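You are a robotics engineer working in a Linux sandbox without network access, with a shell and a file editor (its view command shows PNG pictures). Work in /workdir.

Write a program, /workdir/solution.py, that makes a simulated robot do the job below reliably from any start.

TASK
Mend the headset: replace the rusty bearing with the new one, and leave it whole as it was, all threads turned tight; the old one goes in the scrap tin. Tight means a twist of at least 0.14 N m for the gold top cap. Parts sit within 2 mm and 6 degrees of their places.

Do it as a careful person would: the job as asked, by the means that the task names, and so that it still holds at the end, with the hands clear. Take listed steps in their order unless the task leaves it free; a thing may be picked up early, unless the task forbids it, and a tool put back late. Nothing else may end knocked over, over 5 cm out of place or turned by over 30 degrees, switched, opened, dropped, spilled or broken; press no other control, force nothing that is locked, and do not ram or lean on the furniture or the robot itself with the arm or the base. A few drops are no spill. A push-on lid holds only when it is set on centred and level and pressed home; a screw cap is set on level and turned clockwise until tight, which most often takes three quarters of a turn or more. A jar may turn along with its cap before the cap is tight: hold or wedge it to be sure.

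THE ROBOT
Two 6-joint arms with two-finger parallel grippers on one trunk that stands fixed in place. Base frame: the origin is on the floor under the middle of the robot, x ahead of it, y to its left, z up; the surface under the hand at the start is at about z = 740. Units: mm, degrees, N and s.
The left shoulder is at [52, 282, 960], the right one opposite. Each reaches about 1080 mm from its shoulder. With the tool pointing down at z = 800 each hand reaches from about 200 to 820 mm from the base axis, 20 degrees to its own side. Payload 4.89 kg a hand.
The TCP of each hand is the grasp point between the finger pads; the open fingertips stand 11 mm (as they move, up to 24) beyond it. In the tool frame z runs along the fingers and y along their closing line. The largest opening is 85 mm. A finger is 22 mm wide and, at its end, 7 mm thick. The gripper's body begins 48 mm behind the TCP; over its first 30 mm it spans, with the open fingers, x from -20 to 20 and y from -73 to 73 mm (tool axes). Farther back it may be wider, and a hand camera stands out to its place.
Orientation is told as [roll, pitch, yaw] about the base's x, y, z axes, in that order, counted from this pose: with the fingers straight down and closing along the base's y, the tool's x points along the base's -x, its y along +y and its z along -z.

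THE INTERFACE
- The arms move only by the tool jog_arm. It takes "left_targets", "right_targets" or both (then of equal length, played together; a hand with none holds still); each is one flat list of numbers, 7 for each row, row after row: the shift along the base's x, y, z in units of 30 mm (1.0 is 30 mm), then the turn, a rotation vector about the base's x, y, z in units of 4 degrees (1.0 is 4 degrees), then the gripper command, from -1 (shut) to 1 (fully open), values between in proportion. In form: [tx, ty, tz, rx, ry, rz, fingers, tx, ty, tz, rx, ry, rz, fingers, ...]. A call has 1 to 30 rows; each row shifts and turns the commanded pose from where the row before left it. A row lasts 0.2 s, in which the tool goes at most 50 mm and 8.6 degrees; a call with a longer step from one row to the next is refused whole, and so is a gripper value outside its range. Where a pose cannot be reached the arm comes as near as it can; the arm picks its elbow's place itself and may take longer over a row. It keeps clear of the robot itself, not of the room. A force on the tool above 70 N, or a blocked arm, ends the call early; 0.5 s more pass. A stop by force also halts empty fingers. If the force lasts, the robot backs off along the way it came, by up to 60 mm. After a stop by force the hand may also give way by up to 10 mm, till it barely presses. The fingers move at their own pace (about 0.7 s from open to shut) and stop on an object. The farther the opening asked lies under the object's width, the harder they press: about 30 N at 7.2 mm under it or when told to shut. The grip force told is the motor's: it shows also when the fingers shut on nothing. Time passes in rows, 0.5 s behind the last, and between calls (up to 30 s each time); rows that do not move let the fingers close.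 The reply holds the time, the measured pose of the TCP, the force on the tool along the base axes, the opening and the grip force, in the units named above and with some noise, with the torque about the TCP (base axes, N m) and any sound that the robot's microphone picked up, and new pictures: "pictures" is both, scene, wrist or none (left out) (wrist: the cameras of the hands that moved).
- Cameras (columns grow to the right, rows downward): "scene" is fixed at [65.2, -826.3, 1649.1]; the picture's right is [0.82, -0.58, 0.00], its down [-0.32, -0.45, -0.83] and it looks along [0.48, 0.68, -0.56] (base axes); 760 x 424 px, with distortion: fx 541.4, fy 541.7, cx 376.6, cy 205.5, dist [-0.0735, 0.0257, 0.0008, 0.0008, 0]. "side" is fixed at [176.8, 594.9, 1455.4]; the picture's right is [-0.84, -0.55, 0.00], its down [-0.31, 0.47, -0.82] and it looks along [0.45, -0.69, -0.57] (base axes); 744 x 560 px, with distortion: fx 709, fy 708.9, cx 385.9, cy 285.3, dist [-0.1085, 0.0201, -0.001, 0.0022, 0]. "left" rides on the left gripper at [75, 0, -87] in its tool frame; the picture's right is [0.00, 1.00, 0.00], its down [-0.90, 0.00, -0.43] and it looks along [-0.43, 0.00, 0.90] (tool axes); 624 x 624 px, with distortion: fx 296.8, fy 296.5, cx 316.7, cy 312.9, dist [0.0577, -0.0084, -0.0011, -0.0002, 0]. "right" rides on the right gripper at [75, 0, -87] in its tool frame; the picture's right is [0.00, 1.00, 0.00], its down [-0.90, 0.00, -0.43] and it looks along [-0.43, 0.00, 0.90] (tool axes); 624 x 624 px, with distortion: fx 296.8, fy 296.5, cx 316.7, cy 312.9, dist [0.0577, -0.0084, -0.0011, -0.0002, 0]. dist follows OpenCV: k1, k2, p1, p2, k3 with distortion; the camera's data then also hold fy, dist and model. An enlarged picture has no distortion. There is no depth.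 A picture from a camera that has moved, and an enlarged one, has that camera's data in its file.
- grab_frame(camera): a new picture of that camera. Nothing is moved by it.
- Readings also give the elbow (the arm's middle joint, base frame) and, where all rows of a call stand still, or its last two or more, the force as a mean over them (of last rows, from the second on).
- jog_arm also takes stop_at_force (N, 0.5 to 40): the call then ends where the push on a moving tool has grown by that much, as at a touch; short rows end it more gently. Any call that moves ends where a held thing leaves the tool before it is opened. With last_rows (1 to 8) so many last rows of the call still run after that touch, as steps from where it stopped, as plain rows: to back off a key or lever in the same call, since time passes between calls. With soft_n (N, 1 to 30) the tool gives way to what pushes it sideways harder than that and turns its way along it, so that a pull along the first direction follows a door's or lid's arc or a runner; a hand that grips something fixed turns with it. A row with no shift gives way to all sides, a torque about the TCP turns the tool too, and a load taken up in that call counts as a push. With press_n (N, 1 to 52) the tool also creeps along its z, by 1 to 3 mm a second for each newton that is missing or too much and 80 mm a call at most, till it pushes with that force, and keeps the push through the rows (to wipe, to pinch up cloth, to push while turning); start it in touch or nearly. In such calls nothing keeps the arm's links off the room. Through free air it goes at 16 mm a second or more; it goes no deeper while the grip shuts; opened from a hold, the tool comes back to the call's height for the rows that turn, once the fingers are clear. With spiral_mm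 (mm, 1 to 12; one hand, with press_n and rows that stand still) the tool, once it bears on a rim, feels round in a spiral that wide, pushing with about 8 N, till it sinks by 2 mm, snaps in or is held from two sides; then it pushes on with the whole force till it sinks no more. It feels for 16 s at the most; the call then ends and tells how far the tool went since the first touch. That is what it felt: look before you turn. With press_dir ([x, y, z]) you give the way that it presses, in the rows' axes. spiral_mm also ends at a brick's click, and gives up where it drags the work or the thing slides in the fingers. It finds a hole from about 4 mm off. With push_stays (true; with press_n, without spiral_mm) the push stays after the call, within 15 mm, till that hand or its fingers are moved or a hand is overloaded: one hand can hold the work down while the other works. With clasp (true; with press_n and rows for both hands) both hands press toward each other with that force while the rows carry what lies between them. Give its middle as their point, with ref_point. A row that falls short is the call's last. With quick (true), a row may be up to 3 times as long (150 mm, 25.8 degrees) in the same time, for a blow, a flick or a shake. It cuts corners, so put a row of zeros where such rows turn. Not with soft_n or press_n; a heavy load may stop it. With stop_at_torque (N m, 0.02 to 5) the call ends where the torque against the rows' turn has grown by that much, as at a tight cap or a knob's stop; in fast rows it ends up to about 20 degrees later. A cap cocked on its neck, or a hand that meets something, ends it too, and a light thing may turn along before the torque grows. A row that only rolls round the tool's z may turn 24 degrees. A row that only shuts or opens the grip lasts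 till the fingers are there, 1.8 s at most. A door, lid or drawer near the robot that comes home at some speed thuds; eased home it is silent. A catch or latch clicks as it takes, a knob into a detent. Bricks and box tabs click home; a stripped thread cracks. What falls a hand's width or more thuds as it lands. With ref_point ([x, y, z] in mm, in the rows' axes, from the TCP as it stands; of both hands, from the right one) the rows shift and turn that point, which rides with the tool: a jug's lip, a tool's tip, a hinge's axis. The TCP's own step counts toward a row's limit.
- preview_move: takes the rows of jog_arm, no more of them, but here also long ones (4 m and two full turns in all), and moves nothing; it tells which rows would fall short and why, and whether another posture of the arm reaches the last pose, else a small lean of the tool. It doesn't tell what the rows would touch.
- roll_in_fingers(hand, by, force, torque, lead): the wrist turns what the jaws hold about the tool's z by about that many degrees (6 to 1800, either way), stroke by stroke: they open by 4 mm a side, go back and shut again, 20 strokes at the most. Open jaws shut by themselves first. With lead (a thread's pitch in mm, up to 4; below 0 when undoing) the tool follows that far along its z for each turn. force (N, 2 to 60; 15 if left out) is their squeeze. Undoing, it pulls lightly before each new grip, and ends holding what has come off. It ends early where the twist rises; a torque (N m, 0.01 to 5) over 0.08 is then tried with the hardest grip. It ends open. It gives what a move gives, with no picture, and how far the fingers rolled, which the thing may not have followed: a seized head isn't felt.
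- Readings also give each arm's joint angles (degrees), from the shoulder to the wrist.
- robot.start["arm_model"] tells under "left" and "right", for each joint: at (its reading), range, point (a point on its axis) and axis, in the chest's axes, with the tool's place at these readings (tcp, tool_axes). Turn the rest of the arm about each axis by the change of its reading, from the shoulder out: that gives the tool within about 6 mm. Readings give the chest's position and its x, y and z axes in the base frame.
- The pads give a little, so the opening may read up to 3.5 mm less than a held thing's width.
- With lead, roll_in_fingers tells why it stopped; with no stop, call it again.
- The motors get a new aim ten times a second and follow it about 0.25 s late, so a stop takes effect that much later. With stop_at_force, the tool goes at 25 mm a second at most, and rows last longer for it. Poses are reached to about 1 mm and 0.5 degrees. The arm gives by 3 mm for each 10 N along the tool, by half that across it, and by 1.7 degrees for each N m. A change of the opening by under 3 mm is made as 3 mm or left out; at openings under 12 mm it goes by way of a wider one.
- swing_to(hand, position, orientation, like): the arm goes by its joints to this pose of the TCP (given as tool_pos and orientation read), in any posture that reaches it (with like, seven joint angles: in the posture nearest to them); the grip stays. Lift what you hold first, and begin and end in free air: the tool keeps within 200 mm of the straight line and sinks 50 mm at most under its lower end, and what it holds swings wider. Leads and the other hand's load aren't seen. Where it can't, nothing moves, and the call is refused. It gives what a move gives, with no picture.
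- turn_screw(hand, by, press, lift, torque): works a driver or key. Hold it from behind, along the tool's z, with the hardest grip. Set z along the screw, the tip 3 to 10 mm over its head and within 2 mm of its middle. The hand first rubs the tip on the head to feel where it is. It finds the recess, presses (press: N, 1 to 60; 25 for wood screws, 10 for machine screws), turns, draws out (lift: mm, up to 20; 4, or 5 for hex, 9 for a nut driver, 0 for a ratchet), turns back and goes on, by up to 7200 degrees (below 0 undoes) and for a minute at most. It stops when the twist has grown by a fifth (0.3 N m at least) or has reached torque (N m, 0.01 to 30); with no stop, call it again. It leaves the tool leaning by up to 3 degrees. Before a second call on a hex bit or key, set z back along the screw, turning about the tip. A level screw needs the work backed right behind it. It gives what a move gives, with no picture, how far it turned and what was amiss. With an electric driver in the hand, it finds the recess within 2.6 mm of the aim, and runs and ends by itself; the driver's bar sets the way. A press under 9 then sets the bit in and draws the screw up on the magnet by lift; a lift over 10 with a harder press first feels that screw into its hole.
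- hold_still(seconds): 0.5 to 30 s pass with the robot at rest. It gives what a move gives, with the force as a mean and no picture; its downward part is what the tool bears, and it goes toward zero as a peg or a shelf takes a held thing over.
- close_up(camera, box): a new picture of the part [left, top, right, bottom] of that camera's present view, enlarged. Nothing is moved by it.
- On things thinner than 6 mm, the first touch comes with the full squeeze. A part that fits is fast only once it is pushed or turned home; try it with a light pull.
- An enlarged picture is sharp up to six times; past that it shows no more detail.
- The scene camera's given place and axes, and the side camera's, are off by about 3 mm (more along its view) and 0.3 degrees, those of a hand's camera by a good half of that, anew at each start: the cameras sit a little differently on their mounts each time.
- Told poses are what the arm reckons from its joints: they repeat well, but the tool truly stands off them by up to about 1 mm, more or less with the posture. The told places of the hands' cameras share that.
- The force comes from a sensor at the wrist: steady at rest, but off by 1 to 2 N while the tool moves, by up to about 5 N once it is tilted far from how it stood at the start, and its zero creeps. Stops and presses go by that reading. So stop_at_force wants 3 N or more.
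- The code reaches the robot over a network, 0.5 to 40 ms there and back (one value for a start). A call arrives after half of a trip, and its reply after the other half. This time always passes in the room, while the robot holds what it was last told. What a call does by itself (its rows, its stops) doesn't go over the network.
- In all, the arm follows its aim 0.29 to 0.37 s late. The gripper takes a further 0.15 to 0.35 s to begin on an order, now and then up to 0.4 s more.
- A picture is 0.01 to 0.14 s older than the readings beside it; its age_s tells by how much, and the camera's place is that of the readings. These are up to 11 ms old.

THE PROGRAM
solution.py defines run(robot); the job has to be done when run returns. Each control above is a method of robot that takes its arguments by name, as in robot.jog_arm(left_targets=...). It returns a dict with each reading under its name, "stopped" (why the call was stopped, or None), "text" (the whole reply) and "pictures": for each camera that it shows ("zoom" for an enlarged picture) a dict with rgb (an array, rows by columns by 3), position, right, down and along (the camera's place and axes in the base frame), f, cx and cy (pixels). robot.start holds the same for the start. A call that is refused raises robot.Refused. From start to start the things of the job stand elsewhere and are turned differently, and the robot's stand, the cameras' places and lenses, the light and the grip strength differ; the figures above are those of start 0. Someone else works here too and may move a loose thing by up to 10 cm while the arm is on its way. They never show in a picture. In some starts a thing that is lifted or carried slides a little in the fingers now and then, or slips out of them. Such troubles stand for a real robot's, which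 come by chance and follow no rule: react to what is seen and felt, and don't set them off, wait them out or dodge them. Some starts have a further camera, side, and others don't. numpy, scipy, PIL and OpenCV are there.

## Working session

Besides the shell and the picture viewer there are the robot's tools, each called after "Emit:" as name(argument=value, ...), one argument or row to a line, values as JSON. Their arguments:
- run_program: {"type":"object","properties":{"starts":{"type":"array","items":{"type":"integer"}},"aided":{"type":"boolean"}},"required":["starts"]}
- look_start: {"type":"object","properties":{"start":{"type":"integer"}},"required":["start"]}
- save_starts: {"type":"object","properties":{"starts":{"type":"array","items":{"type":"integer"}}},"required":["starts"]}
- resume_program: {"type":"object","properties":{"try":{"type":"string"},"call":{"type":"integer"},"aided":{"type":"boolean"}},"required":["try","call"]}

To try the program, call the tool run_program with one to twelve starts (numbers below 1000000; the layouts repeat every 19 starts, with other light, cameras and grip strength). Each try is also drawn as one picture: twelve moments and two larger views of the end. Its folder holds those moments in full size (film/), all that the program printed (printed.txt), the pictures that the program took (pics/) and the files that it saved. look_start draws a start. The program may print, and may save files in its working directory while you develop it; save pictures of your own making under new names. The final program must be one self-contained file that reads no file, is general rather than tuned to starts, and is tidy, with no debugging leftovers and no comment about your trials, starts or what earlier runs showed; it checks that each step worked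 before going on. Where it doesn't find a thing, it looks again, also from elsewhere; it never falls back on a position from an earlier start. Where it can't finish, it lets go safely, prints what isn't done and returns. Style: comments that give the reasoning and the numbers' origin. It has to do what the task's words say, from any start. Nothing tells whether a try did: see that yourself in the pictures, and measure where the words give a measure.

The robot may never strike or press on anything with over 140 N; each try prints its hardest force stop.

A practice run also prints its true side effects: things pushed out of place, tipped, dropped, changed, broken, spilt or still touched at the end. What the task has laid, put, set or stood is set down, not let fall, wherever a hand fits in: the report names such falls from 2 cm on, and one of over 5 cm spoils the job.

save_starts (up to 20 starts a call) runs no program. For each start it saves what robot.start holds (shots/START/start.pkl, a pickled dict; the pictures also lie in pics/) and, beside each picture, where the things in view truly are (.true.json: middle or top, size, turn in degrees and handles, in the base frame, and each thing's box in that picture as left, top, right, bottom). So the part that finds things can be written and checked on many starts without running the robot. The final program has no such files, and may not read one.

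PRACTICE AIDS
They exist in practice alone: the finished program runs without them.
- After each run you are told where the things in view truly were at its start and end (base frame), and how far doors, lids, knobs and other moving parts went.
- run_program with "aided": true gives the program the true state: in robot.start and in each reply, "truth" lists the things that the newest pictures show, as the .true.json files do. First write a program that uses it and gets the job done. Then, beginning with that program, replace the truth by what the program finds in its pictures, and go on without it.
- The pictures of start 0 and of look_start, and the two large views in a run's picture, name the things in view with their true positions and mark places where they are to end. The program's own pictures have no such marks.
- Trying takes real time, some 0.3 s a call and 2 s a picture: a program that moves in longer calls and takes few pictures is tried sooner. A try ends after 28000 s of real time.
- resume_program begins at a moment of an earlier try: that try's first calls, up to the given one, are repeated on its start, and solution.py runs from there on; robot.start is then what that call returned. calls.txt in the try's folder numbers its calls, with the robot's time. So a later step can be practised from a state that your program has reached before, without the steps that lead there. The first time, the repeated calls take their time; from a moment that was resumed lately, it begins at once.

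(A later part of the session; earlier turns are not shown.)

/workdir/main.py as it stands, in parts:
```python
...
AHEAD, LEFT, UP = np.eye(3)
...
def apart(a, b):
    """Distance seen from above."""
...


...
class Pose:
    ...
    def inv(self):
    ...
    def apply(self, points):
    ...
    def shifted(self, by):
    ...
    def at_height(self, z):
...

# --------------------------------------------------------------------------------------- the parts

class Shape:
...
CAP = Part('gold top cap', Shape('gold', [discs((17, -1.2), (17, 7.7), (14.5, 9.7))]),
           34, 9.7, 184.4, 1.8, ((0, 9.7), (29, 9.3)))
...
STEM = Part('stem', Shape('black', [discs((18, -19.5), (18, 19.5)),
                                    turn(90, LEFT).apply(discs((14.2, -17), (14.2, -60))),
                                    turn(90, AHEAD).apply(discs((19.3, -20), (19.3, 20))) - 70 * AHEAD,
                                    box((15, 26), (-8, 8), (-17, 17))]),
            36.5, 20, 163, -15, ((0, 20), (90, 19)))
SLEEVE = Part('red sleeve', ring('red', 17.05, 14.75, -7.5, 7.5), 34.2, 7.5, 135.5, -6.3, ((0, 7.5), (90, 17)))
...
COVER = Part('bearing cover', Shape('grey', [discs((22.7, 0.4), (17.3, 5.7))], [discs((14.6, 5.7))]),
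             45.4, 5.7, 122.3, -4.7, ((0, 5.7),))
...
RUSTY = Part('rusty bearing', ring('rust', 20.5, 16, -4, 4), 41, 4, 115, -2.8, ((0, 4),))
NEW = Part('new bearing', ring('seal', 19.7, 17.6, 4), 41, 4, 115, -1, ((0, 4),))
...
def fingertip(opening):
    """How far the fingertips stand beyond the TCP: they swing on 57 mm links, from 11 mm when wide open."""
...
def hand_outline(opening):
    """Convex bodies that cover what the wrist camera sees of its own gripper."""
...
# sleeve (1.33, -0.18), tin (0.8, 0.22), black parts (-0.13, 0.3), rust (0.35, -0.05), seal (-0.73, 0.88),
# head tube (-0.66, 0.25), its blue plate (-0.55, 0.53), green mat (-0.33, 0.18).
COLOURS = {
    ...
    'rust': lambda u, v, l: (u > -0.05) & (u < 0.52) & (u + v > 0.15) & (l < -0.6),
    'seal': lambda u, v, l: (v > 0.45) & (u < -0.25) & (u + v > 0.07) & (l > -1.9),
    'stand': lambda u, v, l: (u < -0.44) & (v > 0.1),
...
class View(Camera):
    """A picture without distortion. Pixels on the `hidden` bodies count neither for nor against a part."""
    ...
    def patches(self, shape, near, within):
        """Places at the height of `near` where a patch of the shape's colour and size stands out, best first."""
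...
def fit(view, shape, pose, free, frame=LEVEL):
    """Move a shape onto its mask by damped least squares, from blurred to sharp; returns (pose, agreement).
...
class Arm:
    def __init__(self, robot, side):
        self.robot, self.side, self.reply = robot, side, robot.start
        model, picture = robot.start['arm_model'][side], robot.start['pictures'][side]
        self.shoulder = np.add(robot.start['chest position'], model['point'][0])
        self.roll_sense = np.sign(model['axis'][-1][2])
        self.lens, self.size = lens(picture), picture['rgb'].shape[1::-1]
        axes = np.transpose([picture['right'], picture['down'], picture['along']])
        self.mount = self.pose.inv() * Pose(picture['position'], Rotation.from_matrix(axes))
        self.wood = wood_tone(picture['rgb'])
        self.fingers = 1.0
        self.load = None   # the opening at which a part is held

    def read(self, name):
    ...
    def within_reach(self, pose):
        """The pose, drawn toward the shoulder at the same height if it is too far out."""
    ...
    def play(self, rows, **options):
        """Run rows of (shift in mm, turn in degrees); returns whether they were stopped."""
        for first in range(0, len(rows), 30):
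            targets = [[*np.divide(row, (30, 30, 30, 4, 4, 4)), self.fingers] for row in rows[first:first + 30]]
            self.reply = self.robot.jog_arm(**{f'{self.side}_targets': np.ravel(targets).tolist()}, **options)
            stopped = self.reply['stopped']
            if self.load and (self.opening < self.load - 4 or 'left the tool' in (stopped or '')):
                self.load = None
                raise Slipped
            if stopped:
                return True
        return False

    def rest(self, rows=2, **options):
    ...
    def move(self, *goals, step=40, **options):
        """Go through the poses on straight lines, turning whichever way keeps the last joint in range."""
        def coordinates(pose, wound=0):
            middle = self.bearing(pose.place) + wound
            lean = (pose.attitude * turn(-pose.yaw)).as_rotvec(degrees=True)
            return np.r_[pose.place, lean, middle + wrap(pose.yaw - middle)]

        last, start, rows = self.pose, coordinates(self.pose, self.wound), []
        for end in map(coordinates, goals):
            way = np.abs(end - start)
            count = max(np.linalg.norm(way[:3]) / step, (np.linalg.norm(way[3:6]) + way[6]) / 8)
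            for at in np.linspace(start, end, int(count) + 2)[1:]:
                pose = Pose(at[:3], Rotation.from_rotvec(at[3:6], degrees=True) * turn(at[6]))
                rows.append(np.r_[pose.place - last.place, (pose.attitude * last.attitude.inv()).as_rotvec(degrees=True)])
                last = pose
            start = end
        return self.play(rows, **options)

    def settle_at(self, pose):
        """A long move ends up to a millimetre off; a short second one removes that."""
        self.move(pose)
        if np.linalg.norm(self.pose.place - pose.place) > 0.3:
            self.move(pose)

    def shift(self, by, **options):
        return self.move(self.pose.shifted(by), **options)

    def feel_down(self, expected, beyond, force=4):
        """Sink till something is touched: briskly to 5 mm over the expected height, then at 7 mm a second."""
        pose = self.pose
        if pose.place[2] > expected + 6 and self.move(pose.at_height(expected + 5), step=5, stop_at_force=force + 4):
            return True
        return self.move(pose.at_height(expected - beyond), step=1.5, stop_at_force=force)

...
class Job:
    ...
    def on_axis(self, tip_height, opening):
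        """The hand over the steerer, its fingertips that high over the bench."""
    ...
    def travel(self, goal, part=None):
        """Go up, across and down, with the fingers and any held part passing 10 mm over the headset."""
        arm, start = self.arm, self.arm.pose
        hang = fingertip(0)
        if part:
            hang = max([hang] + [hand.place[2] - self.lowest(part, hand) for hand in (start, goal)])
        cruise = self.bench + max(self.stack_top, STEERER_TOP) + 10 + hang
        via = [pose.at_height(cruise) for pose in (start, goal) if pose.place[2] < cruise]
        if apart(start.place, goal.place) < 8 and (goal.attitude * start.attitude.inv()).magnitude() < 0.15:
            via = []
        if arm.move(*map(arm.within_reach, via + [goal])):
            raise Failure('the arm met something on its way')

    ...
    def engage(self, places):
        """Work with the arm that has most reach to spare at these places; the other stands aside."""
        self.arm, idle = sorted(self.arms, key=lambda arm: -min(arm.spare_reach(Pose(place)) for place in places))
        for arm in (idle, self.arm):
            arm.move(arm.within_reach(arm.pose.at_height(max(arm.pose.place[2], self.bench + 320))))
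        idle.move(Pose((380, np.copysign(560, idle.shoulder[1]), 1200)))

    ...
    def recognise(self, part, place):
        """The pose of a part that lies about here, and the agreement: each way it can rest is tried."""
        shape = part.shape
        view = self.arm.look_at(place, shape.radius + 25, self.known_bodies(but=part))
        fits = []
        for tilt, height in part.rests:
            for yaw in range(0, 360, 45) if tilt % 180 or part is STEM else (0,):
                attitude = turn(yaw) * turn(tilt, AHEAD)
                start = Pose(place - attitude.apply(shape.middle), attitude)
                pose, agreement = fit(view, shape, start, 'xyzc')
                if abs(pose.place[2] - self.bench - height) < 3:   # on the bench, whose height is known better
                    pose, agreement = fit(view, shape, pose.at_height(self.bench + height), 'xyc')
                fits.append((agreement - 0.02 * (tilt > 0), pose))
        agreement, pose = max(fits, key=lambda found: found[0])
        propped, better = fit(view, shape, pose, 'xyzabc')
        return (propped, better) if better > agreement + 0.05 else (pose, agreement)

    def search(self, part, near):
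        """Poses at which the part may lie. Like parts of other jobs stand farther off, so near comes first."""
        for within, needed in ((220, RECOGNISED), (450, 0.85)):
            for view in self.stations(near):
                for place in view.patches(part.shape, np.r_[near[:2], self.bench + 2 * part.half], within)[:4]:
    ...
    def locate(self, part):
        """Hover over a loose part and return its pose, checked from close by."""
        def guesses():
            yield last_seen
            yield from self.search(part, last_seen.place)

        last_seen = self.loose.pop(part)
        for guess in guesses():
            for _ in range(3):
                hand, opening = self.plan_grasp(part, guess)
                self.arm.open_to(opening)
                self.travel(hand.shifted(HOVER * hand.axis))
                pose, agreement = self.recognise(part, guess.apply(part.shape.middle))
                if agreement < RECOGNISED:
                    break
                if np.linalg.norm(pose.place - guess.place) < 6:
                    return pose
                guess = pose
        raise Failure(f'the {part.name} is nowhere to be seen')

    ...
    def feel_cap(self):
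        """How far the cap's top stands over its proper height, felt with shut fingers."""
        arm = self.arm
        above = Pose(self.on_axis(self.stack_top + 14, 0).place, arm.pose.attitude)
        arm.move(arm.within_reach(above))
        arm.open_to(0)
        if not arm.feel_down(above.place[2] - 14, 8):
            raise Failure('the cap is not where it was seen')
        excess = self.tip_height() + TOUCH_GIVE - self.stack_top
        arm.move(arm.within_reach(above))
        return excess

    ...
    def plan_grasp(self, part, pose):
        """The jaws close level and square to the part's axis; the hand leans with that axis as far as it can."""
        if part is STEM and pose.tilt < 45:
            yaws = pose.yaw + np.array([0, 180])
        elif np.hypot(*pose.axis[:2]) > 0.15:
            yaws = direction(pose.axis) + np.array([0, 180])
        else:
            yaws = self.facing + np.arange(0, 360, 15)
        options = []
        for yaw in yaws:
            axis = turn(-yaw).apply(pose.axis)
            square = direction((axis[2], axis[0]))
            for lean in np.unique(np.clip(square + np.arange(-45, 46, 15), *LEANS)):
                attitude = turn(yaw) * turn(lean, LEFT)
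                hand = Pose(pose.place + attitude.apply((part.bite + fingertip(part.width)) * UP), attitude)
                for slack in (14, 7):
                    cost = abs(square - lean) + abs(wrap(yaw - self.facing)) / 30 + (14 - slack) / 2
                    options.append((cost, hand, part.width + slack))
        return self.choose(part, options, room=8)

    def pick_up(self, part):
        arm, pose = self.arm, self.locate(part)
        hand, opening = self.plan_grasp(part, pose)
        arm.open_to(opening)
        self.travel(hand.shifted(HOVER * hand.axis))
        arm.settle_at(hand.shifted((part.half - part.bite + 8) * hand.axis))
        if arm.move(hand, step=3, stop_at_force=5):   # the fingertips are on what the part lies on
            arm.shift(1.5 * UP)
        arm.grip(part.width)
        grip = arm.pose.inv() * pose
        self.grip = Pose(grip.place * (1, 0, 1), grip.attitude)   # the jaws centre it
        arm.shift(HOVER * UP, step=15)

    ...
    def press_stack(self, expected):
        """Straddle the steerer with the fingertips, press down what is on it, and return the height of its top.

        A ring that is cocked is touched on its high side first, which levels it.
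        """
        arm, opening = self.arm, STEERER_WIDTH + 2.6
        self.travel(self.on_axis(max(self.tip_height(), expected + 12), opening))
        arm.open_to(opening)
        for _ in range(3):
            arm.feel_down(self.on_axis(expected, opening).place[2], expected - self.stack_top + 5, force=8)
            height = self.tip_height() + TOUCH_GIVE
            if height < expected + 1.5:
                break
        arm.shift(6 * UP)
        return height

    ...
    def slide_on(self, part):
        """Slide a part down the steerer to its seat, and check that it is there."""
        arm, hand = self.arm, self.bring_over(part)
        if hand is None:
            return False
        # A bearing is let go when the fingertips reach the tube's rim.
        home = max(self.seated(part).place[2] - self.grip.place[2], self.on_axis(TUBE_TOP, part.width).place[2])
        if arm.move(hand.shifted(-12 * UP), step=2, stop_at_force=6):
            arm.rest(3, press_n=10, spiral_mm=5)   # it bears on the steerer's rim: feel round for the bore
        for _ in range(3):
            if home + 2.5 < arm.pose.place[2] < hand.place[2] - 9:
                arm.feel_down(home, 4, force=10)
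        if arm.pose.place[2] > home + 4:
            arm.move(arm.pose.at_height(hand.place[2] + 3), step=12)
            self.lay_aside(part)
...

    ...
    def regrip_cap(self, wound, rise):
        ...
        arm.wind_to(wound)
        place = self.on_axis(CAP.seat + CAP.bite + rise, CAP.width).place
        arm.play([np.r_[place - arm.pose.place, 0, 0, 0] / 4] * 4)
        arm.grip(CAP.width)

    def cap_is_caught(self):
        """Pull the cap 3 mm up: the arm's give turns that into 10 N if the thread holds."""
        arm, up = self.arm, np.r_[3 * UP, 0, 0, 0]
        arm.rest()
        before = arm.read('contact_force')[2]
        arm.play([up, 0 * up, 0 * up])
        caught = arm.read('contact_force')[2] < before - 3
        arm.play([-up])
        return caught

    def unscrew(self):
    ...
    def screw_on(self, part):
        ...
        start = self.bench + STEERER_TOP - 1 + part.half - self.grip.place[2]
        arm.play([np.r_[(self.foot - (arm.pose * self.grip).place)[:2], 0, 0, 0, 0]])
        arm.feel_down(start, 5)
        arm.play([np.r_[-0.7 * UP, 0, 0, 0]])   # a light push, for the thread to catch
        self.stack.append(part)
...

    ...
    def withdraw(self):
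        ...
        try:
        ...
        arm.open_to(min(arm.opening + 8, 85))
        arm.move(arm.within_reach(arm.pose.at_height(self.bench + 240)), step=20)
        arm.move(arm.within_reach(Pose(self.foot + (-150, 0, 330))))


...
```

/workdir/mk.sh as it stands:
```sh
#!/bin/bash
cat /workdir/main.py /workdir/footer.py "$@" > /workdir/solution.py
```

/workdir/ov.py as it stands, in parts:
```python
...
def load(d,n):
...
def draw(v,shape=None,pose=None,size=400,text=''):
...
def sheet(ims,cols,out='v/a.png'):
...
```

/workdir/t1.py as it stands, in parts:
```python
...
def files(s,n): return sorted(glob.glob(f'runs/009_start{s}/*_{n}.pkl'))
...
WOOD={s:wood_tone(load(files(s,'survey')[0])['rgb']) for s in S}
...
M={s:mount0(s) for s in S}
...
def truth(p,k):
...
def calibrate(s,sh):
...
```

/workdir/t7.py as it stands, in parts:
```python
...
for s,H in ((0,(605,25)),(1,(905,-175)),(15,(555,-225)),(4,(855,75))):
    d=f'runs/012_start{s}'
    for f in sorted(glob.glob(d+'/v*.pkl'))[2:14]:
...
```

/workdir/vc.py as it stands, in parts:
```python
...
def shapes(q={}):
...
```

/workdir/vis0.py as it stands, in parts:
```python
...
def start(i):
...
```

View /workdir/v/a.png

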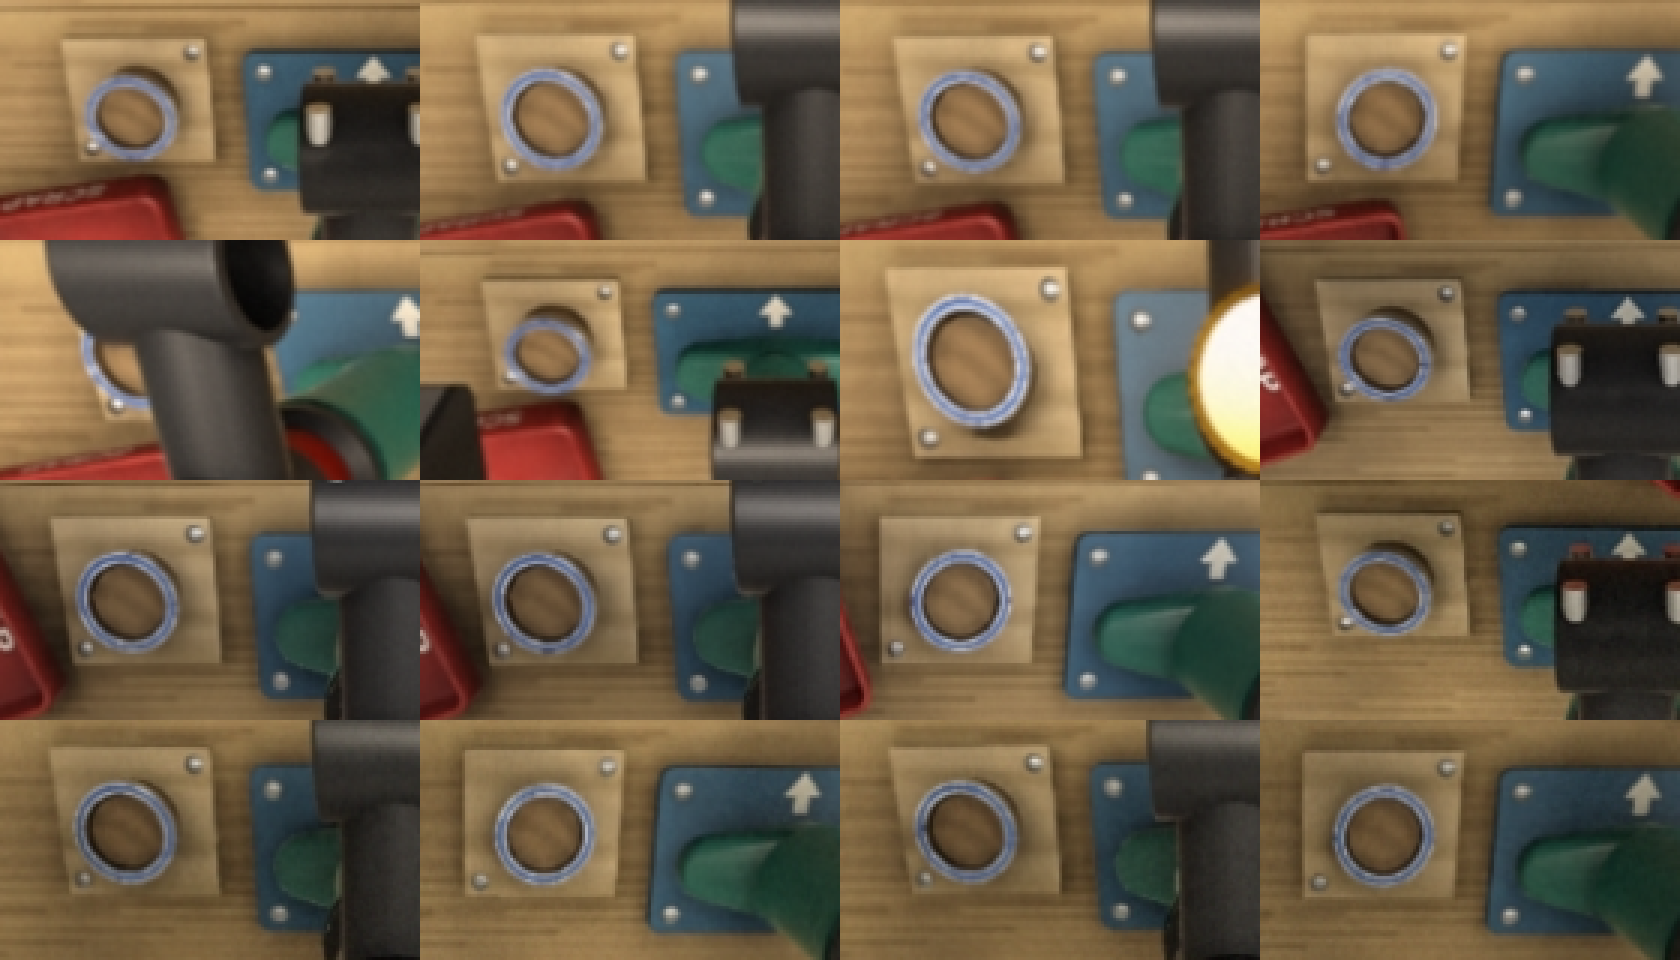

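```bash
cd /workdir && python3 - <<'EOF'
s=open('main.py').read()
def rep(a,b,n=1):
    global s
    assert s.count(a)>=1,a
    if n==1: assert s.count(a)==1,(s.count(a),a)
    s=s.replace(a,b)
rep("""    'seal': lambda u, v, l: (v > 0.45) & (u < -0.25) & (u + v > 0.07) & (l > -1.9),""",
"""    'seal': lambda u, v, l: (v > 0.44) & (v > 0.28 - 0.65 * u) & (l > -1.9),""")
rep("""# head tube (-0.66, 0.25), its blue plate (-0.55, 0.53), green mat (-0.33, 0.18).""",
"""# or (-0.23, 0.5) from afar, head tube (-0.66, 0.25), its blue plate (-0.55, 0.53), green mat (-0.33, 0.18).""")
rep("""        self.fingers = 1.0
        self.load""","""        self.aim = self.pose   # the commanded pose, from which rows count
        self.fingers = 1.0
        self.load""")
rep("""            targets = [[*np.divide(row, (30, 30, 30, 4, 4, 4)), self.fingers] for row in rows[first:first + 30]]
            self.reply = self.robot.jog_arm(**{f'{self.side}_targets': np.ravel(targets).tolist()}, **options)
            stopped = self.reply['stopped']
""","""            targets = []
            for row in rows[first:first + 30]:
                targets += [*(row / (30, 30, 30, 4, 4, 4)).tolist(), self.fingers]
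                self.aim = Pose(self.aim.place + row[:3], Rotation.from_rotvec(row[3:], degrees=True) * self.aim.attitude)
            self.reply = self.robot.jog_arm(**{f'{self.side}_targets': targets}, **options)
            stopped, error = self.reply['stopped'], self.pose.place - self.aim.place
            if stopped or 'press_n' in options or np.linalg.norm(error) > 8 or angle(self.pose, self.aim) > 2:
                self.aim = self.pose
            elif np.linalg.norm(self.read('contact_force')) < 2.5:
                # The joints stick, so each move ends some 0.3 mm off by chance: believe only a part of the error.
                self.aim = self.aim.shifted(0.4 * error)
""")
rep("""        last, start, rows = self.pose, coordinates(self.pose, self.wound), []
        for end in map(coordinates, goals):
            way""","""        last, start, rows = self.aim, coordinates(self.aim, self.wound), []
        for goal in goals:
            # Sticking joints overshoot a turn of under half a degree, so it is left out.
            end = coordinates(goal) if angle(goal, last) > 0.5 else np.r_[goal.place, start[3:]]
            way""")
rep('''    def settle_at(self, pose):
        """A long move ends up to a millimetre off; a short second one removes that."""
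        self.move(pose)
        if np.linalg.norm(self.pose.place - pose.place) > 0.3:
            self.move(pose)

''','')
rep("arm.settle_at(","arm.move(",0)
rep("return self.move(self.pose.shifted(by), **options)","return self.move(self.aim.shifted(by), **options)")
rep("""        pose = self.pose
        if pose.place[2] > expected + 6""","""        pose = self.aim
        if pose.place[2] > expected + 6""")
rep("""# --------------------------------------------------------------------------------------- the parts
""","""def angle(a, b):
    \"\"\"Between the attitudes of two poses.\"\"\"
    return np.degrees((a.attitude * b.attitude.inv()).magnitude())


# --------------------------------------------------------------------------------------- the parts
""")
rep("""        arm, start = self.arm, self.arm.pose
""","""        arm, start = self.arm, self.arm.aim
""")
rep("(goal.attitude * start.attitude.inv()).magnitude() < 0.15","angle(start, goal) < 8")
rep("arm.move(arm.within_reach(arm.pose.at_height(max(arm.pose.place[2], self.bench + 320))))","""if arm.aim.place[2] < self.bench + 300:
                arm.move(arm.within_reach(arm.aim.at_height(self.bench + 310)))""")
rep("above = Pose(self.on_axis(self.stack_top + 14, 0).place, arm.pose.attitude)","above = Pose(self.on_axis(self.stack_top + 14, 0).place, arm.aim.attitude)")
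rep("arm.move(arm.pose.at_height(hand.place[2] + 3), step=12)","arm.move(arm.aim.at_height(hand.place[2] + 3), step=12)")
rep("""        place = self.on_axis(CAP.seat + CAP.bite + rise, CAP.width).place
        arm.play([np.r_[place - arm.pose.place, 0, 0, 0] / 4] * 4)
""","""        arm.shift(self.on_axis(CAP.seat + CAP.bite + rise, CAP.width).place - arm.aim.place, step=10)
""")
rep('''        """Pull the cap 3 mm up: the arm's give turns that into 10 N if the thread holds."""
        arm, up = self.arm, np.r_[3 * UP, 0, 0, 0]
        arm.rest()
        before = arm.read('contact_force')[2]
        arm.play([up, 0 * up, 0 * up])
        caught = arm.read('contact_force')[2] < before - 3
        arm.play([-up])
        return caught
''','''        """Pull the cap 4 mm up; if the thread holds, the arm gives instead, with some 10 N."""
        arm = self.arm
        before = arm.pose.place[2]
        arm.shift(4 * UP)
        caught = arm.pose.place[2] < before + 2 or arm.read('contact_force')[2] < -6
        arm.shift(-4 * UP)
        return caught
''')
rep("arm.play([np.r_[(self.foot - (arm.pose * self.grip).place)[:2], 0, 0, 0, 0]])","arm.shift((self.foot - (arm.aim * self.grip).place) * (1, 1, 0))")
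rep("arm.play([np.r_[-0.7 * UP, 0, 0, 0]])","arm.shift(-0.7 * UP)")
rep("arm.move(arm.within_reach(arm.pose.at_height(self.bench + 240)), step=20)","arm.move(arm.within_reach(arm.aim.at_height(self.bench + 240)), step=20)")
rep("arm.feel_down(home, 4, force=10)","arm.feel_down(home, 9, force=22)")
rep("arm.feel_down(self.on_axis(expected, opening).place[2], expected - self.stack_top + 5, force=8)","arm.feel_down(self.on_axis(expected, opening).place[2], expected - self.stack_top + force / 2, force)")
rep("""        for _ in range(3):
            arm.feel_down(self.on_axis(expected""","""        for force in (8, 16, 24):
            arm.feel_down(self.on_axis(expected""")
rep("""        agreement, pose = max(fits, key=lambda found: found[0])
        propped, better = fit(view, shape, pose, 'xyzabc')
        return (propped, better) if better > agreement + 0.05 else (pose, agreement)
""","""        agreement, pose = max(fits, key=lambda found: found[0])
        propped, better = fit(view, shape, pose, 'xyzabc')
        if better > agreement + 0.05:
            pose, agreement = propped, better
        # Nothing lies in the bench, nor higher than the pegs unless it is on top of the headset.
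        height = pose.apply(shape.points)[:, 2].min() - self.bench
        return pose, agreement * (-6 < height < 45 or apart(pose.place, self.foot) < 25)
""")
rep("""                hand = Pose(pose.place + attitude.apply((part.bite + fingertip(part.width)) * UP), attitude)
""","""                tips = pose.place + attitude.apply(part.bite * UP)
                tips[2] = max(tips[2], self.bench + 0.8 + 11 * abs(np.sin(np.radians(lean))))   # 22 mm wide
                hand = Pose(tips + attitude.apply(fingertip(part.width) * UP), attitude)
""")
open('main.py','w').write(s)
EOF
cat > t8.py <<'EOF'
import t1,sys
from ov import *
np.set_printoptions(suppress=True,precision=2,linewidth=200)
P=dict(cap=CAP,sleeve=SLEEVE,cover=COVER,stem=STEM,new=NEW,rusty=RUSTY)
sh=t1.shapes(); CE={s:t1.calibrate(s,sh) for s in t1.S}; ims=[]
for k in sys.argv[1].split(','):
  part=P[k]
  for tag in ('held','carried','over','put','above'):
    Er=[]
    for s in t1.S:
        for f in t1.files(s,f'{k}_{tag}'):
            p=t1.load(f); t=t1.truth(p,k)
            if t is None or t[2]>1: continue
            c,R,_=t; on=np.linalg.norm(c[:2]-t1.H[s])<3
            if on and (tag=='above' or k=='cover'): continue
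            if tag in('put','above'): c[2]=(758 if k=='new' else 744 if k=='rusty' else 740)+part.half
            hand=Pose(*t1.hand(p)); m=t1.M[s]; mount=Pose(m[0]+CE[s][1],Rotation.from_matrix(m[1].T))
            v=View(p,hand*mount,t1.WOOD[s],[hand.apply(b) for b in hand_outline(float(p['tool'][2]))]); v.rgb=p['rgb']
            pose,sc=fit(v,part.shape,Pose(c+[2,-1,-2],R),'xyzabc' if k=='stem' else 'xyzab')
            Er.append(np.r_[pose.place-c,(R.inv()*pose.attitude).as_rotvec(degrees=True),sc])
            if len(Er)in(2,4): ims.append(draw(v,part.shape,pose,380))
    if Er: Er=np.array(Er); print(k.ljust(6),tag.ljust(7),len(Er),'med',np.median(Er,0),'sd',Er.std(0)[:6],'min',Er[:,6].min().round(2),flush=True)
sheet(ims,5)
EOF
python3 t8.py new,rusty; cat > t9.py <<'EOF'
from ov import *
np.set_printoptions(suppress=True,precision=0,linewidth=200)
for s,H in ((0,(605,25)),(1,(905,-175)),(15,(555,-225)),(4,(855,75))):
    d=f'runs/012_start{s}'
    for f in sorted(glob.glob(d+'/v*.pkl'))[2:14]:
        v=load(d,int(f[-7:-4]))
        if abs(v.focal-297)>10 or v.eye[2]>1200: continue
        print(s,v.n,[(p[:2]-H) for p in v.patches(NEW.shape,np.array([*H,748.]),220)])
EOF
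python3 t9.py
```

```text
new    held    7 med [-0.46  0.27  0.47  0.01  0.   -0.01  0.94] sd [11.04  0.49 22.99  5.48 20.99  1.36] min 0.0
new    over    7 med [-0.14  0.25 -0.04 -0.03 -0.07 -0.01  0.93] sd [ 2.25  4.61  3.48 20.34 11.39  0.15] min 0.0
new    above   9 med [-0.34  0.47  0.37 -0.17 -0.1   0.    0.93] sd [13.37  0.57 25.79  6.52 17.33  1.  ] min 0.0
rusty  held    7 med [ 0.21 -0.05 -0.44 -0.04 -2.86 -0.02  0.95] sd [0.53 0.4  0.52 0.23 0.52 0.01] min 0.94
rusty  carried 6 med [-0.27  0.34 -0.15  1.17 -2.48 -0.01  0.95] sd [3.74 0.49 6.87 1.23 8.93 0.36] min 0.78
rusty  put     8 med [-0.87  0.02  1.7   0.37 -3.07 -0.01  0.95] sd [ 0.44  0.47 10.51  1.08  4.37  0.85] min 0.83
0 3 [array([ -11., -113.])]
0 4 [array([ -13., -113.]), array([ -37., -121.])]
0 6 [array([ -13., -113.])]
0 8 [array([ -13., -109.]), array([ -37., -105.])]
0 10 [array([  -7., -131.])]
0 11 [array([  -7., -115.])]
0 12 [array([ -17., -115.])]
1 7 [array([  -9., -117.])]
1 8 [array([ -13., -117.])]
1 10 [array([ -13., -117.])]
1 13 [array([ -13., -111.])]
15 3 [array([ -13., -117.])]
15 4 [array([ -15., -115.])]
15 6 [array([ -15., -111.])]
15 8 [array([ -17., -115.])]
15 10 [array([ -15., -111.])]
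15 12 [array([ -11., -133.])]
15 13 [array([ -11., -115.])]
15 14 [array([ -21., -115.])]
4 7 [array([  -9., -115.])]
4 8 [array([ -15., -115.])]
4 10 [array([ -15., -115.])]
```

View /workdir/v/a.png

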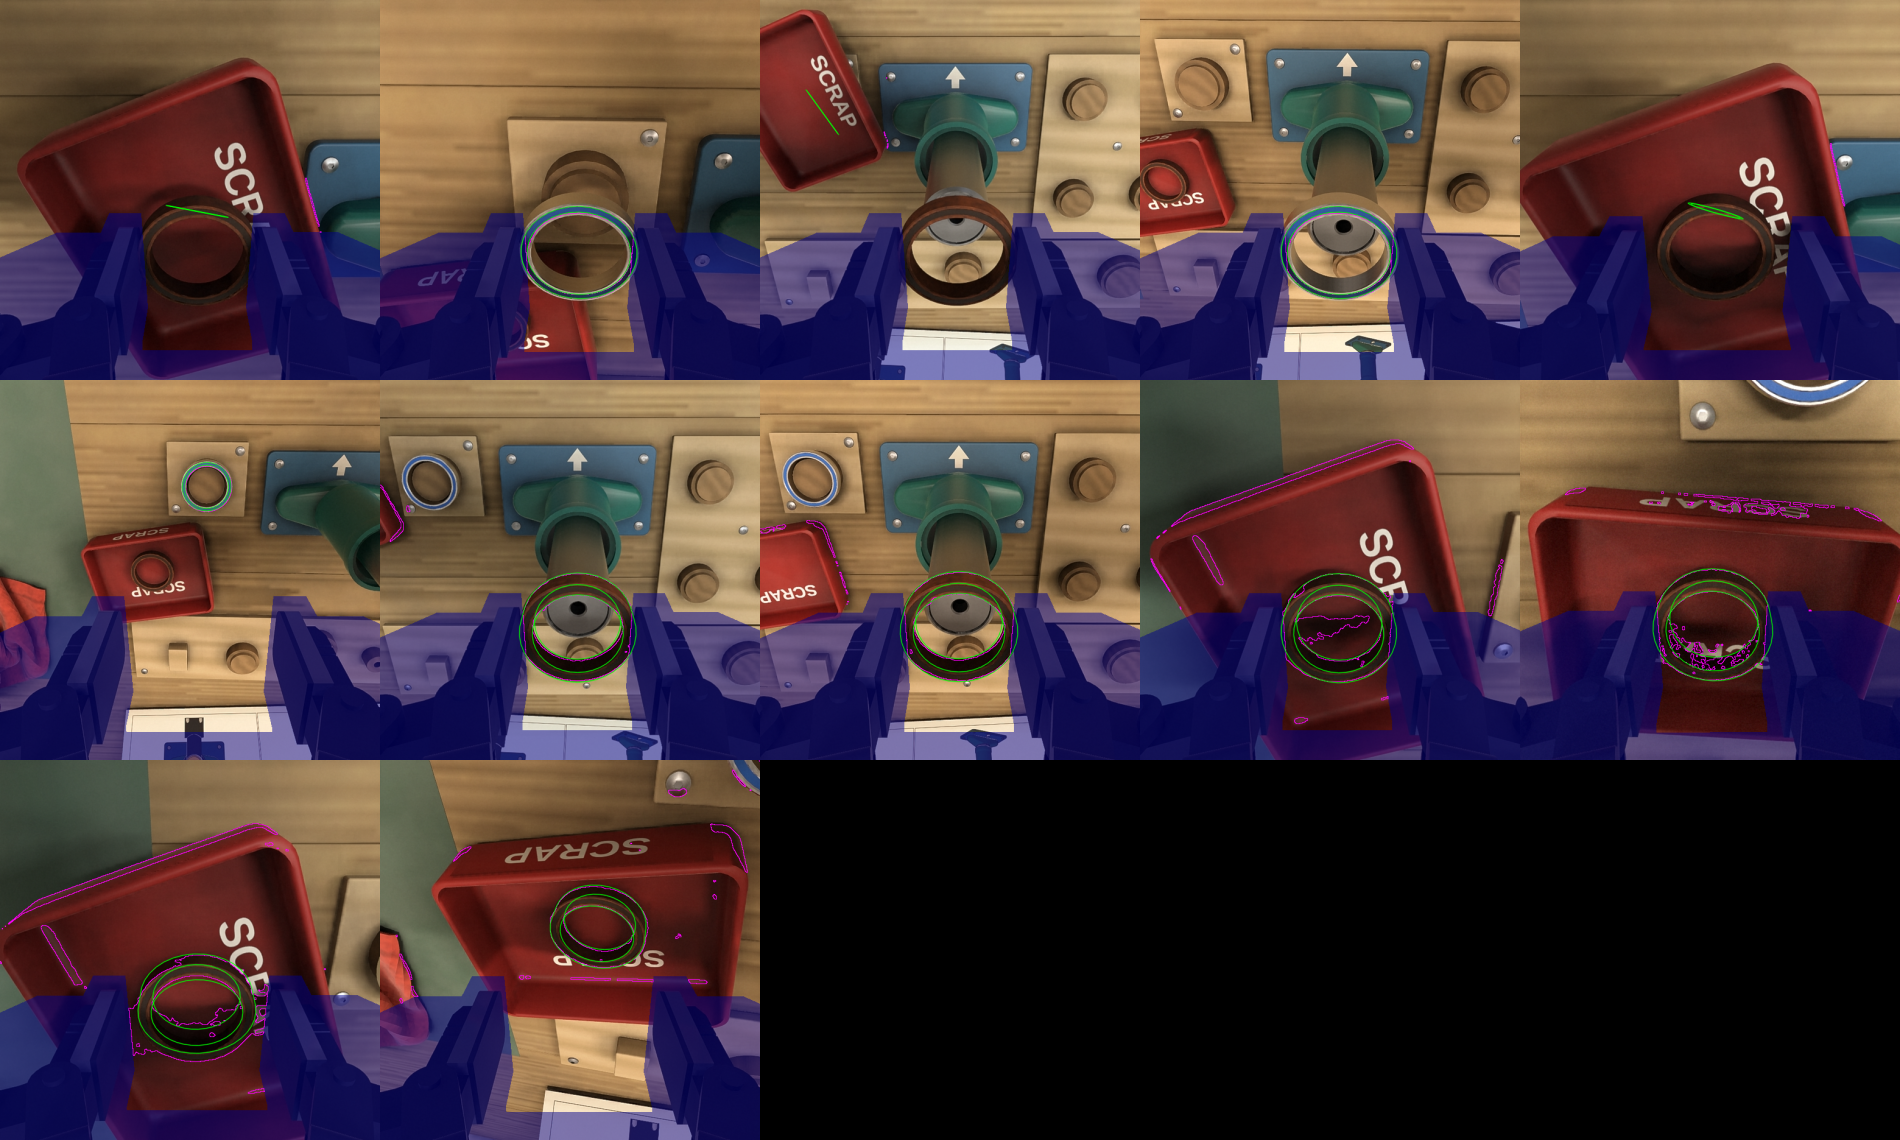

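```bash
cd /workdir && ./mk.sh
```

```text
(no output)
```

Emit:
run_program(
  starts=[0,1,4,5,6,7,15,18],
  aided=true,
)

```text
start 0: the program ran to its end; ended at 534 s after 332 calls; force stops 0; side effects: none; picture: runs/013_start0/film.png
truly, at the start (base frame, mm): green head tube middle [605.0, 25.0, 815.0], turned -90.0 degrees; new bearing middle [588.0, -87.0, 762.0], turned -90.0 degrees; black bearing cover middle [605.0, 25.0, 862.0], turned -90.0 degrees; red steerer sleeve middle [605.0, 25.0, 875.0], turned -90.0 degrees; short black stem middle [573.0, 25.0, 903.0], turned -90.0 degrees; gold top cap middle [605.0, 25.0, 924.0], turned -90.0 degrees; scrap tin top [678.0, -127.0, 744.0], turned -80.0 degrees; black cog spacer middle [575.0, 310.0, 761.0], turned -90.0 degrees
truly, at the end (base frame, mm): green head tube middle [605.0, 25.0, 815.0], turned -90.0 degrees; new bearing middle [605.0, 25.0, 855.0], turned -90.0 degrees; black bearing cover middle [605.0, 25.0, 862.0], turned -91.0 degrees; red steerer sleeve middle [605.0, 25.0, 875.0], turned -91.0 degrees; short black stem middle [573.0, 26.0, 903.0], turned 88.0 degrees; gold top cap middle [605.0, 25.0, 924.0], turned 122.0 degrees; rusty bearing middle [676.0, -123.0, 748.0], turned -90.0 degrees; scrap tin top [678.0, -127.0, 744.0], turned -80.0 degrees; scrap tin middle [678.0, -127.0, 754.0], turned -80.0 degrees; black cog spacer middle [575.0, 310.0, 761.0], turned -90.0 degrees
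The headset is mended and the rusty bearing is in the tin.
t 533.9 calls 332 views 50 cpu 41

start 1: the program ran to its end; ended at 428 s after 277 calls; force stops 0; side effects: none; picture: runs/013_start1/film.png
truly, at the start (base frame, mm): green head tube middle [905.0, -175.0, 815.0], turned -90.0 degrees; new bearing middle [888.0, -287.0, 762.0], turned -90.0 degrees; black bearing cover middle [905.0, -175.0, 862.0], turned -90.0 degrees; red steerer sleeve middle [905.0, -175.0, 875.0], turned -90.0 degrees; short black stem middle [873.0, -175.0, 903.0], turned -90.0 degrees; gold top cap middle [905.0, -175.0, 924.0], turned -90.0 degrees; scrap tin top [895.0, -381.0, 744.0], turned 19.0 degrees
truly, at the end (base frame, mm): green head tube middle [905.0, -175.0, 815.0], turned -90.0 degrees; new bearing middle [905.0, -175.0, 855.0], turned -90.0 degrees; black bearing cover middle [905.0, -175.0, 862.0], turned -90.0 degrees; red steerer sleeve middle [905.0, -175.0, 875.0], turned -90.0 degrees; short black stem middle [873.0, -175.0, 903.0], turned -91.0 degrees; gold top cap middle [905.0, -175.0, 924.0], turned 125.0 degrees; rusty bearing middle [897.0, -380.0, 748.0], turned -120.0 degrees; scrap tin top [895.0, -381.0, 744.0], turned 19.0 degrees; scrap tin middle [895.0, -381.0, 754.0], turned 19.0 degrees; black cog spacer middle [875.0, 110.0, 761.0], turned -90.0 degrees
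The headset is mended and the rusty bearing is in the tin.
t 427.5 calls 277 views 37 cpu 14

start 4: the program ran to its end; ended at 348 s after 231 calls; force stops 0; side effects: none; picture: runs/013_start4/film.png
truly, at the start (base frame, mm): green head tube middle [855.0, 75.0, 815.0], turned -90.0 degrees; new bearing middle [838.0, -37.0, 762.0], turned -90.0 degrees; black bearing cover middle [855.0, 75.0, 862.0], turned -90.0 degrees; red steerer sleeve middle [855.0, 75.0, 875.0], turned -90.0 degrees; short black stem middle [823.0, 75.0, 903.0], turned -90.0 degrees; gold top cap middle [855.0, 75.0, 924.0], turned -90.0 degrees; scrap tin top [927.0, -88.0, 744.0], turned -80.0 degrees; black cog spacer middle [825.0, 360.0, 761.0], turned -90.0 degrees
truly, at the end (base frame, mm): crown race middle [855.0, 75.0, 771.0], turned -89.0 degrees; new bearing middle [855.0, 75.0, 774.0], turned -89.0 degrees; green head tube middle [855.0, 75.0, 815.0], turned -88.0 degrees; new bearing middle [832.0, -7.0, 755.0], turned -178.0 degrees; black bearing cover middle [654.0, 189.0, 746.0], turned -90.0 degrees; red steerer sleeve middle [724.0, 151.0, 747.0], turned -88.0 degrees; short black stem middle [691.0, -1.0, 760.0], turned -89.0 degrees; gold top cap middle [663.0, 75.0, 750.0], turned -30.0 degrees; rusty bearing middle [927.0, -87.0, 748.0], turned -75.0 degrees; scrap tin top [927.0, -88.0, 744.0], turned -80.0 degrees; scrap tin middle [927.0, -88.0, 754.0], turned -80.0 degrees; black cog spacer middle [825.0, 360.0, 761.0], turned -90.0 degrees
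Stopped: the new bearing did not get there in 6 attempts. Not done: fit the new bearing; fit the bearing cover; fit the red sleeve; fit the stem; screw the cap tight; check the stem's heading.
t 347.6 calls 231 views 25 cpu 7

start 5: the program ran to its end; ended at 435 s after 277 calls; force stops 0; side effects: none; picture: runs/013_start5/film.png
truly, at the start (base frame, mm): green head tube middle [705.0, 25.0, 815.0], turned -90.0 degrees; new bearing middle [688.0, -87.0, 762.0], turned -90.0 degrees; black bearing cover middle [705.0, 25.0, 862.0], turned -90.0 degrees; red steerer sleeve middle [705.0, 25.0, 875.0], turned -90.0 degrees; short black stem middle [673.0, 25.0, 903.0], turned -90.0 degrees; gold top cap middle [705.0, 25.0, 924.0], turned -90.0 degrees; scrap tin top [631.0, -184.0, 744.0], turned -1.0 degrees; scrap tin middle [631.0, -184.0, 754.0], turned -1.0 degrees
truly, at the end (base frame, mm): green head tube middle [705.0, 25.0, 815.0], turned -90.0 degrees; new bearing middle [705.0, 25.0, 855.0], turned -90.0 degrees; black bearing cover middle [705.0, 25.0, 862.0], turned -90.0 degrees; red steerer sleeve middle [705.0, 25.0, 875.0], turned -90.0 degrees; short black stem middle [673.0, 25.0, 903.0], turned -91.0 degrees; gold top cap middle [705.0, 25.0, 924.0], turned 118.0 degrees; rusty bearing middle [629.0, -186.0, 748.0], turned -30.0 degrees; scrap tin top [631.0, -184.0, 744.0], turned -1.0 degrees; scrap tin middle [631.0, -184.0, 754.0], turned -1.0 degrees; black cog spacer middle [675.0, 310.0, 761.0], turned -90.0 degrees
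The headset is mended and the rusty bearing is in the tin.
t 434.9 calls 277 views 35 cpu 13

start 6: the program ran to its end; ended at 454 s after 278 calls; force stops 0; side effects: none; picture: runs/013_start6/film.png
truly, at the start (base frame, mm): green head tube middle [555.0, -225.0, 815.0], turned -90.0 degrees; new bearing middle [538.0, -337.0, 762.0], turned -90.0 degrees; black bearing cover middle [555.0, -225.0, 862.0], turned -90.0 degrees; red steerer sleeve middle [555.0, -225.0, 875.0], turned -90.0 degrees; short black stem middle [523.0, -225.0, 903.0], turned -90.0 degrees; gold top cap middle [555.0, -225.0, 924.0], turned -90.0 degrees; rusty bearing middle [555.0, -225.0, 855.0], turned -90.0 degrees; scrap tin top [631.0, -374.0, 744.0], turned -92.0 degrees; black cog spacer middle [525.0, 60.0, 761.0], turned -90.0 degrees; black cog spacer middle [595.0, 60.0, 761.0], turned -90.0 degrees; black cog spacer middle [525.0, 130.0, 761.0], turned -90.0 degrees; scrap tin middle [631.0, -374.0, 754.0], turned -92.0 degrees; gold base shim middle [595.0, 130.0, 761.0], turned -90.0 degrees; black cog spacer middle [665.0, 60.0, 761.0], turned -90.0 degrees
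truly, at the end (base frame, mm): green head tube middle [555.0, -225.0, 815.0], turned -90.0 degrees; new bearing middle [555.0, -225.0, 855.0], turned -90.0 degrees; black bearing cover middle [555.0, -225.0, 862.0], turned -90.0 degrees; red steerer sleeve middle [555.0, -225.0, 876.0], turned -90.0 degrees; short black stem middle [523.0, -225.0, 903.0], turned -91.0 degrees; gold top cap middle [555.0, -225.0, 924.0], turned 126.0 degrees; rusty bearing middle [630.0, -373.0, 748.0], turned -90.0 degrees; scrap tin top [631.0, -374.0, 744.0], turned -92.0 degrees; scrap tin middle [631.0, -374.0, 754.0], turned -92.0 degrees; black cog spacer middle [525.0, 60.0, 761.0], turned -90.0 degrees
The headset is mended and the rusty bearing is in the tin.
t 453.8 calls 278 views 34 cpu 16

start 7: the program ran to its end; ended at 448 s after 275 calls; force stops 0; side effects: none; picture: runs/013_start7/film.png
truly, at the start (base frame, mm): green head tube middle [655.0, 375.0, 815.0], turned -90.0 degrees; new bearing middle [638.0, 263.0, 762.0], turned -90.0 degrees; black bearing cover middle [655.0, 375.0, 862.0], turned -90.0 degrees; red steerer sleeve middle [655.0, 375.0, 875.0], turned -90.0 degrees; short black stem middle [623.0, 375.0, 903.0], turned -90.0 degrees; gold top cap middle [655.0, 375.0, 924.0], turned -90.0 degrees; rusty bearing middle [655.0, 375.0, 855.0], turned -90.0 degrees; scrap tin top [683.0, 166.0, 744.0], turned -175.0 degrees
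truly, at the end (base frame, mm): green head tube middle [655.0, 375.0, 815.0], turned -90.0 degrees; new bearing middle [655.0, 375.0, 855.0], turned -90.0 degrees; black bearing cover middle [655.0, 375.0, 862.0], turned -90.0 degrees; red steerer sleeve middle [655.0, 375.0, 875.0], turned -90.0 degrees; short black stem middle [623.0, 375.0, 903.0], turned -91.0 degrees; gold top cap middle [655.0, 375.0, 924.0], turned 123.0 degrees; rusty bearing middle [683.0, 166.0, 748.0], turned -30.0 degrees; scrap tin top [683.0, 166.0, 744.0], turned -175.0 degrees; scrap tin middle [683.0, 166.0, 754.0], turned -175.0 degrees; black cog spacer middle [625.0, 660.0, 761.0], turned -90.0 degrees
The headset is mended and the rusty bearing is in the tin.
t 448.4 calls 275 views 35 cpu 16

start 15: the program ran to its end; ended at 294 s after 230 calls; force stops 0; side effects: none; picture: runs/013_start15/film.png
truly, at the start (base frame, mm): green head tube middle [555.0, -225.0, 815.0], turned -90.0 degrees; new bearing middle [538.0, -337.0, 762.0], turned -90.0 degrees; black bearing cover middle [555.0, -225.0, 862.0], turned -90.0 degrees; red steerer sleeve middle [555.0, -225.0, 875.0], turned -90.0 degrees; short black stem middle [523.0, -225.0, 903.0], turned -90.0 degrees; gold top cap middle [555.0, -225.0, 924.0], turned -90.0 degrees; scrap tin top [426.0, -217.0, 744.0], turned -129.0 degrees; black cog spacer middle [525.0, 60.0, 761.0], turned -90.0 degrees; black cog spacer middle [595.0, 60.0, 761.0], turned -90.0 degrees; black cog spacer middle [525.0, 130.0, 761.0], turned -90.0 degrees; gold base shim middle [595.0, 130.0, 761.0], turned -90.0 degrees; black cog spacer middle [665.0, 60.0, 761.0], turned -90.0 degrees; black cog spacer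 middle [525.0, 200.0, 761.0], turned -90.0 degrees; scrap tin middle [426.0, -217.0, 754.0], turned -129.0 degrees; black cog spacer middle [665.0, 130.0, 761.0], turned -90.0 degrees; black cog spacer middle [595.0, 200.0, 761.0], turned -90.0 degrees
truly, at the end (base frame, mm): green head tube middle [555.0, -225.0, 815.0], turned -90.0 degrees; new bearing middle [559.0, -393.0, 744.0], turned 137.0 degrees; black bearing cover middle [454.0, -60.0, 746.0], turned -90.0 degrees; red steerer sleeve middle [455.0, -389.0, 747.0], turned -90.0 degrees; short black stem middle [318.0, -340.0, 760.0], turned -89.0 degrees; gold top cap middle [329.0, -165.0, 750.0], turned -52.0 degrees; rusty bearing middle [426.0, -218.0, 748.0], turned -75.0 degrees; scrap tin top [426.0, -217.0, 744.0], turned -129.0 degrees; scrap tin middle [426.0, -217.0, 754.0], turned -129.0 degrees; black cog spacer middle [525.0, 60.0, 761.0], turned -90.0 degrees
Stopped: the new bearing slipped and is nowhere to be seen. Not done: fit the new bearing; fit the bearing cover; fit the red sleeve; fit the stem; screw the cap tight; check the stem's heading.
t 293.5 calls 230 views 60 cpu 15

start 18: the program ran to its end; ended at 429 s after 273 calls; force stops 0; side effects: none; picture: runs/013_start18/film.png
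truly, at the start (base frame, mm): green head tube middle [555.0, 75.0, 815.0], turned -90.0 degrees; new bearing middle [538.0, -37.0, 762.0], turned -90.0 degrees; black bearing cover middle [555.0, 75.0, 862.0], turned -90.0 degrees; red steerer sleeve middle [555.0, 75.0, 875.0], turned -90.0 degrees; short black stem middle [523.0, 75.0, 903.0], turned -90.0 degrees; gold top cap middle [555.0, 75.0, 924.0], turned -90.0 degrees; scrap tin top [396.0, 20.0, 744.0], turned -78.0 degrees; red junior jersey middle [723.0, -301.0, 772.0], its own corners (two of the hem, then the upper outer ends) [[644.0, -305.0, 741.0], [716.0, -297.0, 741.0], [772.0, -399.0, 741.0], [668.0, -224.0, 741.0]], the middle of its top edge [807.0, -323.0, 745.0], 21% lying open
truly, at the end (base frame, mm): green head tube middle [555.0, 75.0, 815.0], turned -90.0 degrees; new bearing middle [555.0, 75.0, 855.0], turned -90.0 degrees; black bearing cover middle [555.0, 75.0, 862.0], turned -90.0 degrees; red steerer sleeve middle [555.0, 75.0, 875.0], turned -89.0 degrees; short black stem middle [523.0, 76.0, 903.0], turned -91.0 degrees; gold top cap middle [555.0, 75.0, 924.0], turned 118.0 degrees; rusty bearing middle [395.0, 21.0, 748.0], turned -90.0 degrees; scrap tin top [396.0, 20.0, 744.0], turned -78.0 degrees; scrap tin middle [396.0, 20.0, 754.0], turned -78.0 degrees; black cog spacer middle [525.0, 360.0, 761.0], turned -90.0 degrees
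The headset is mended and the rusty bearing is in the tin.
t 429.2 calls 273 views 33 cpu 13
```

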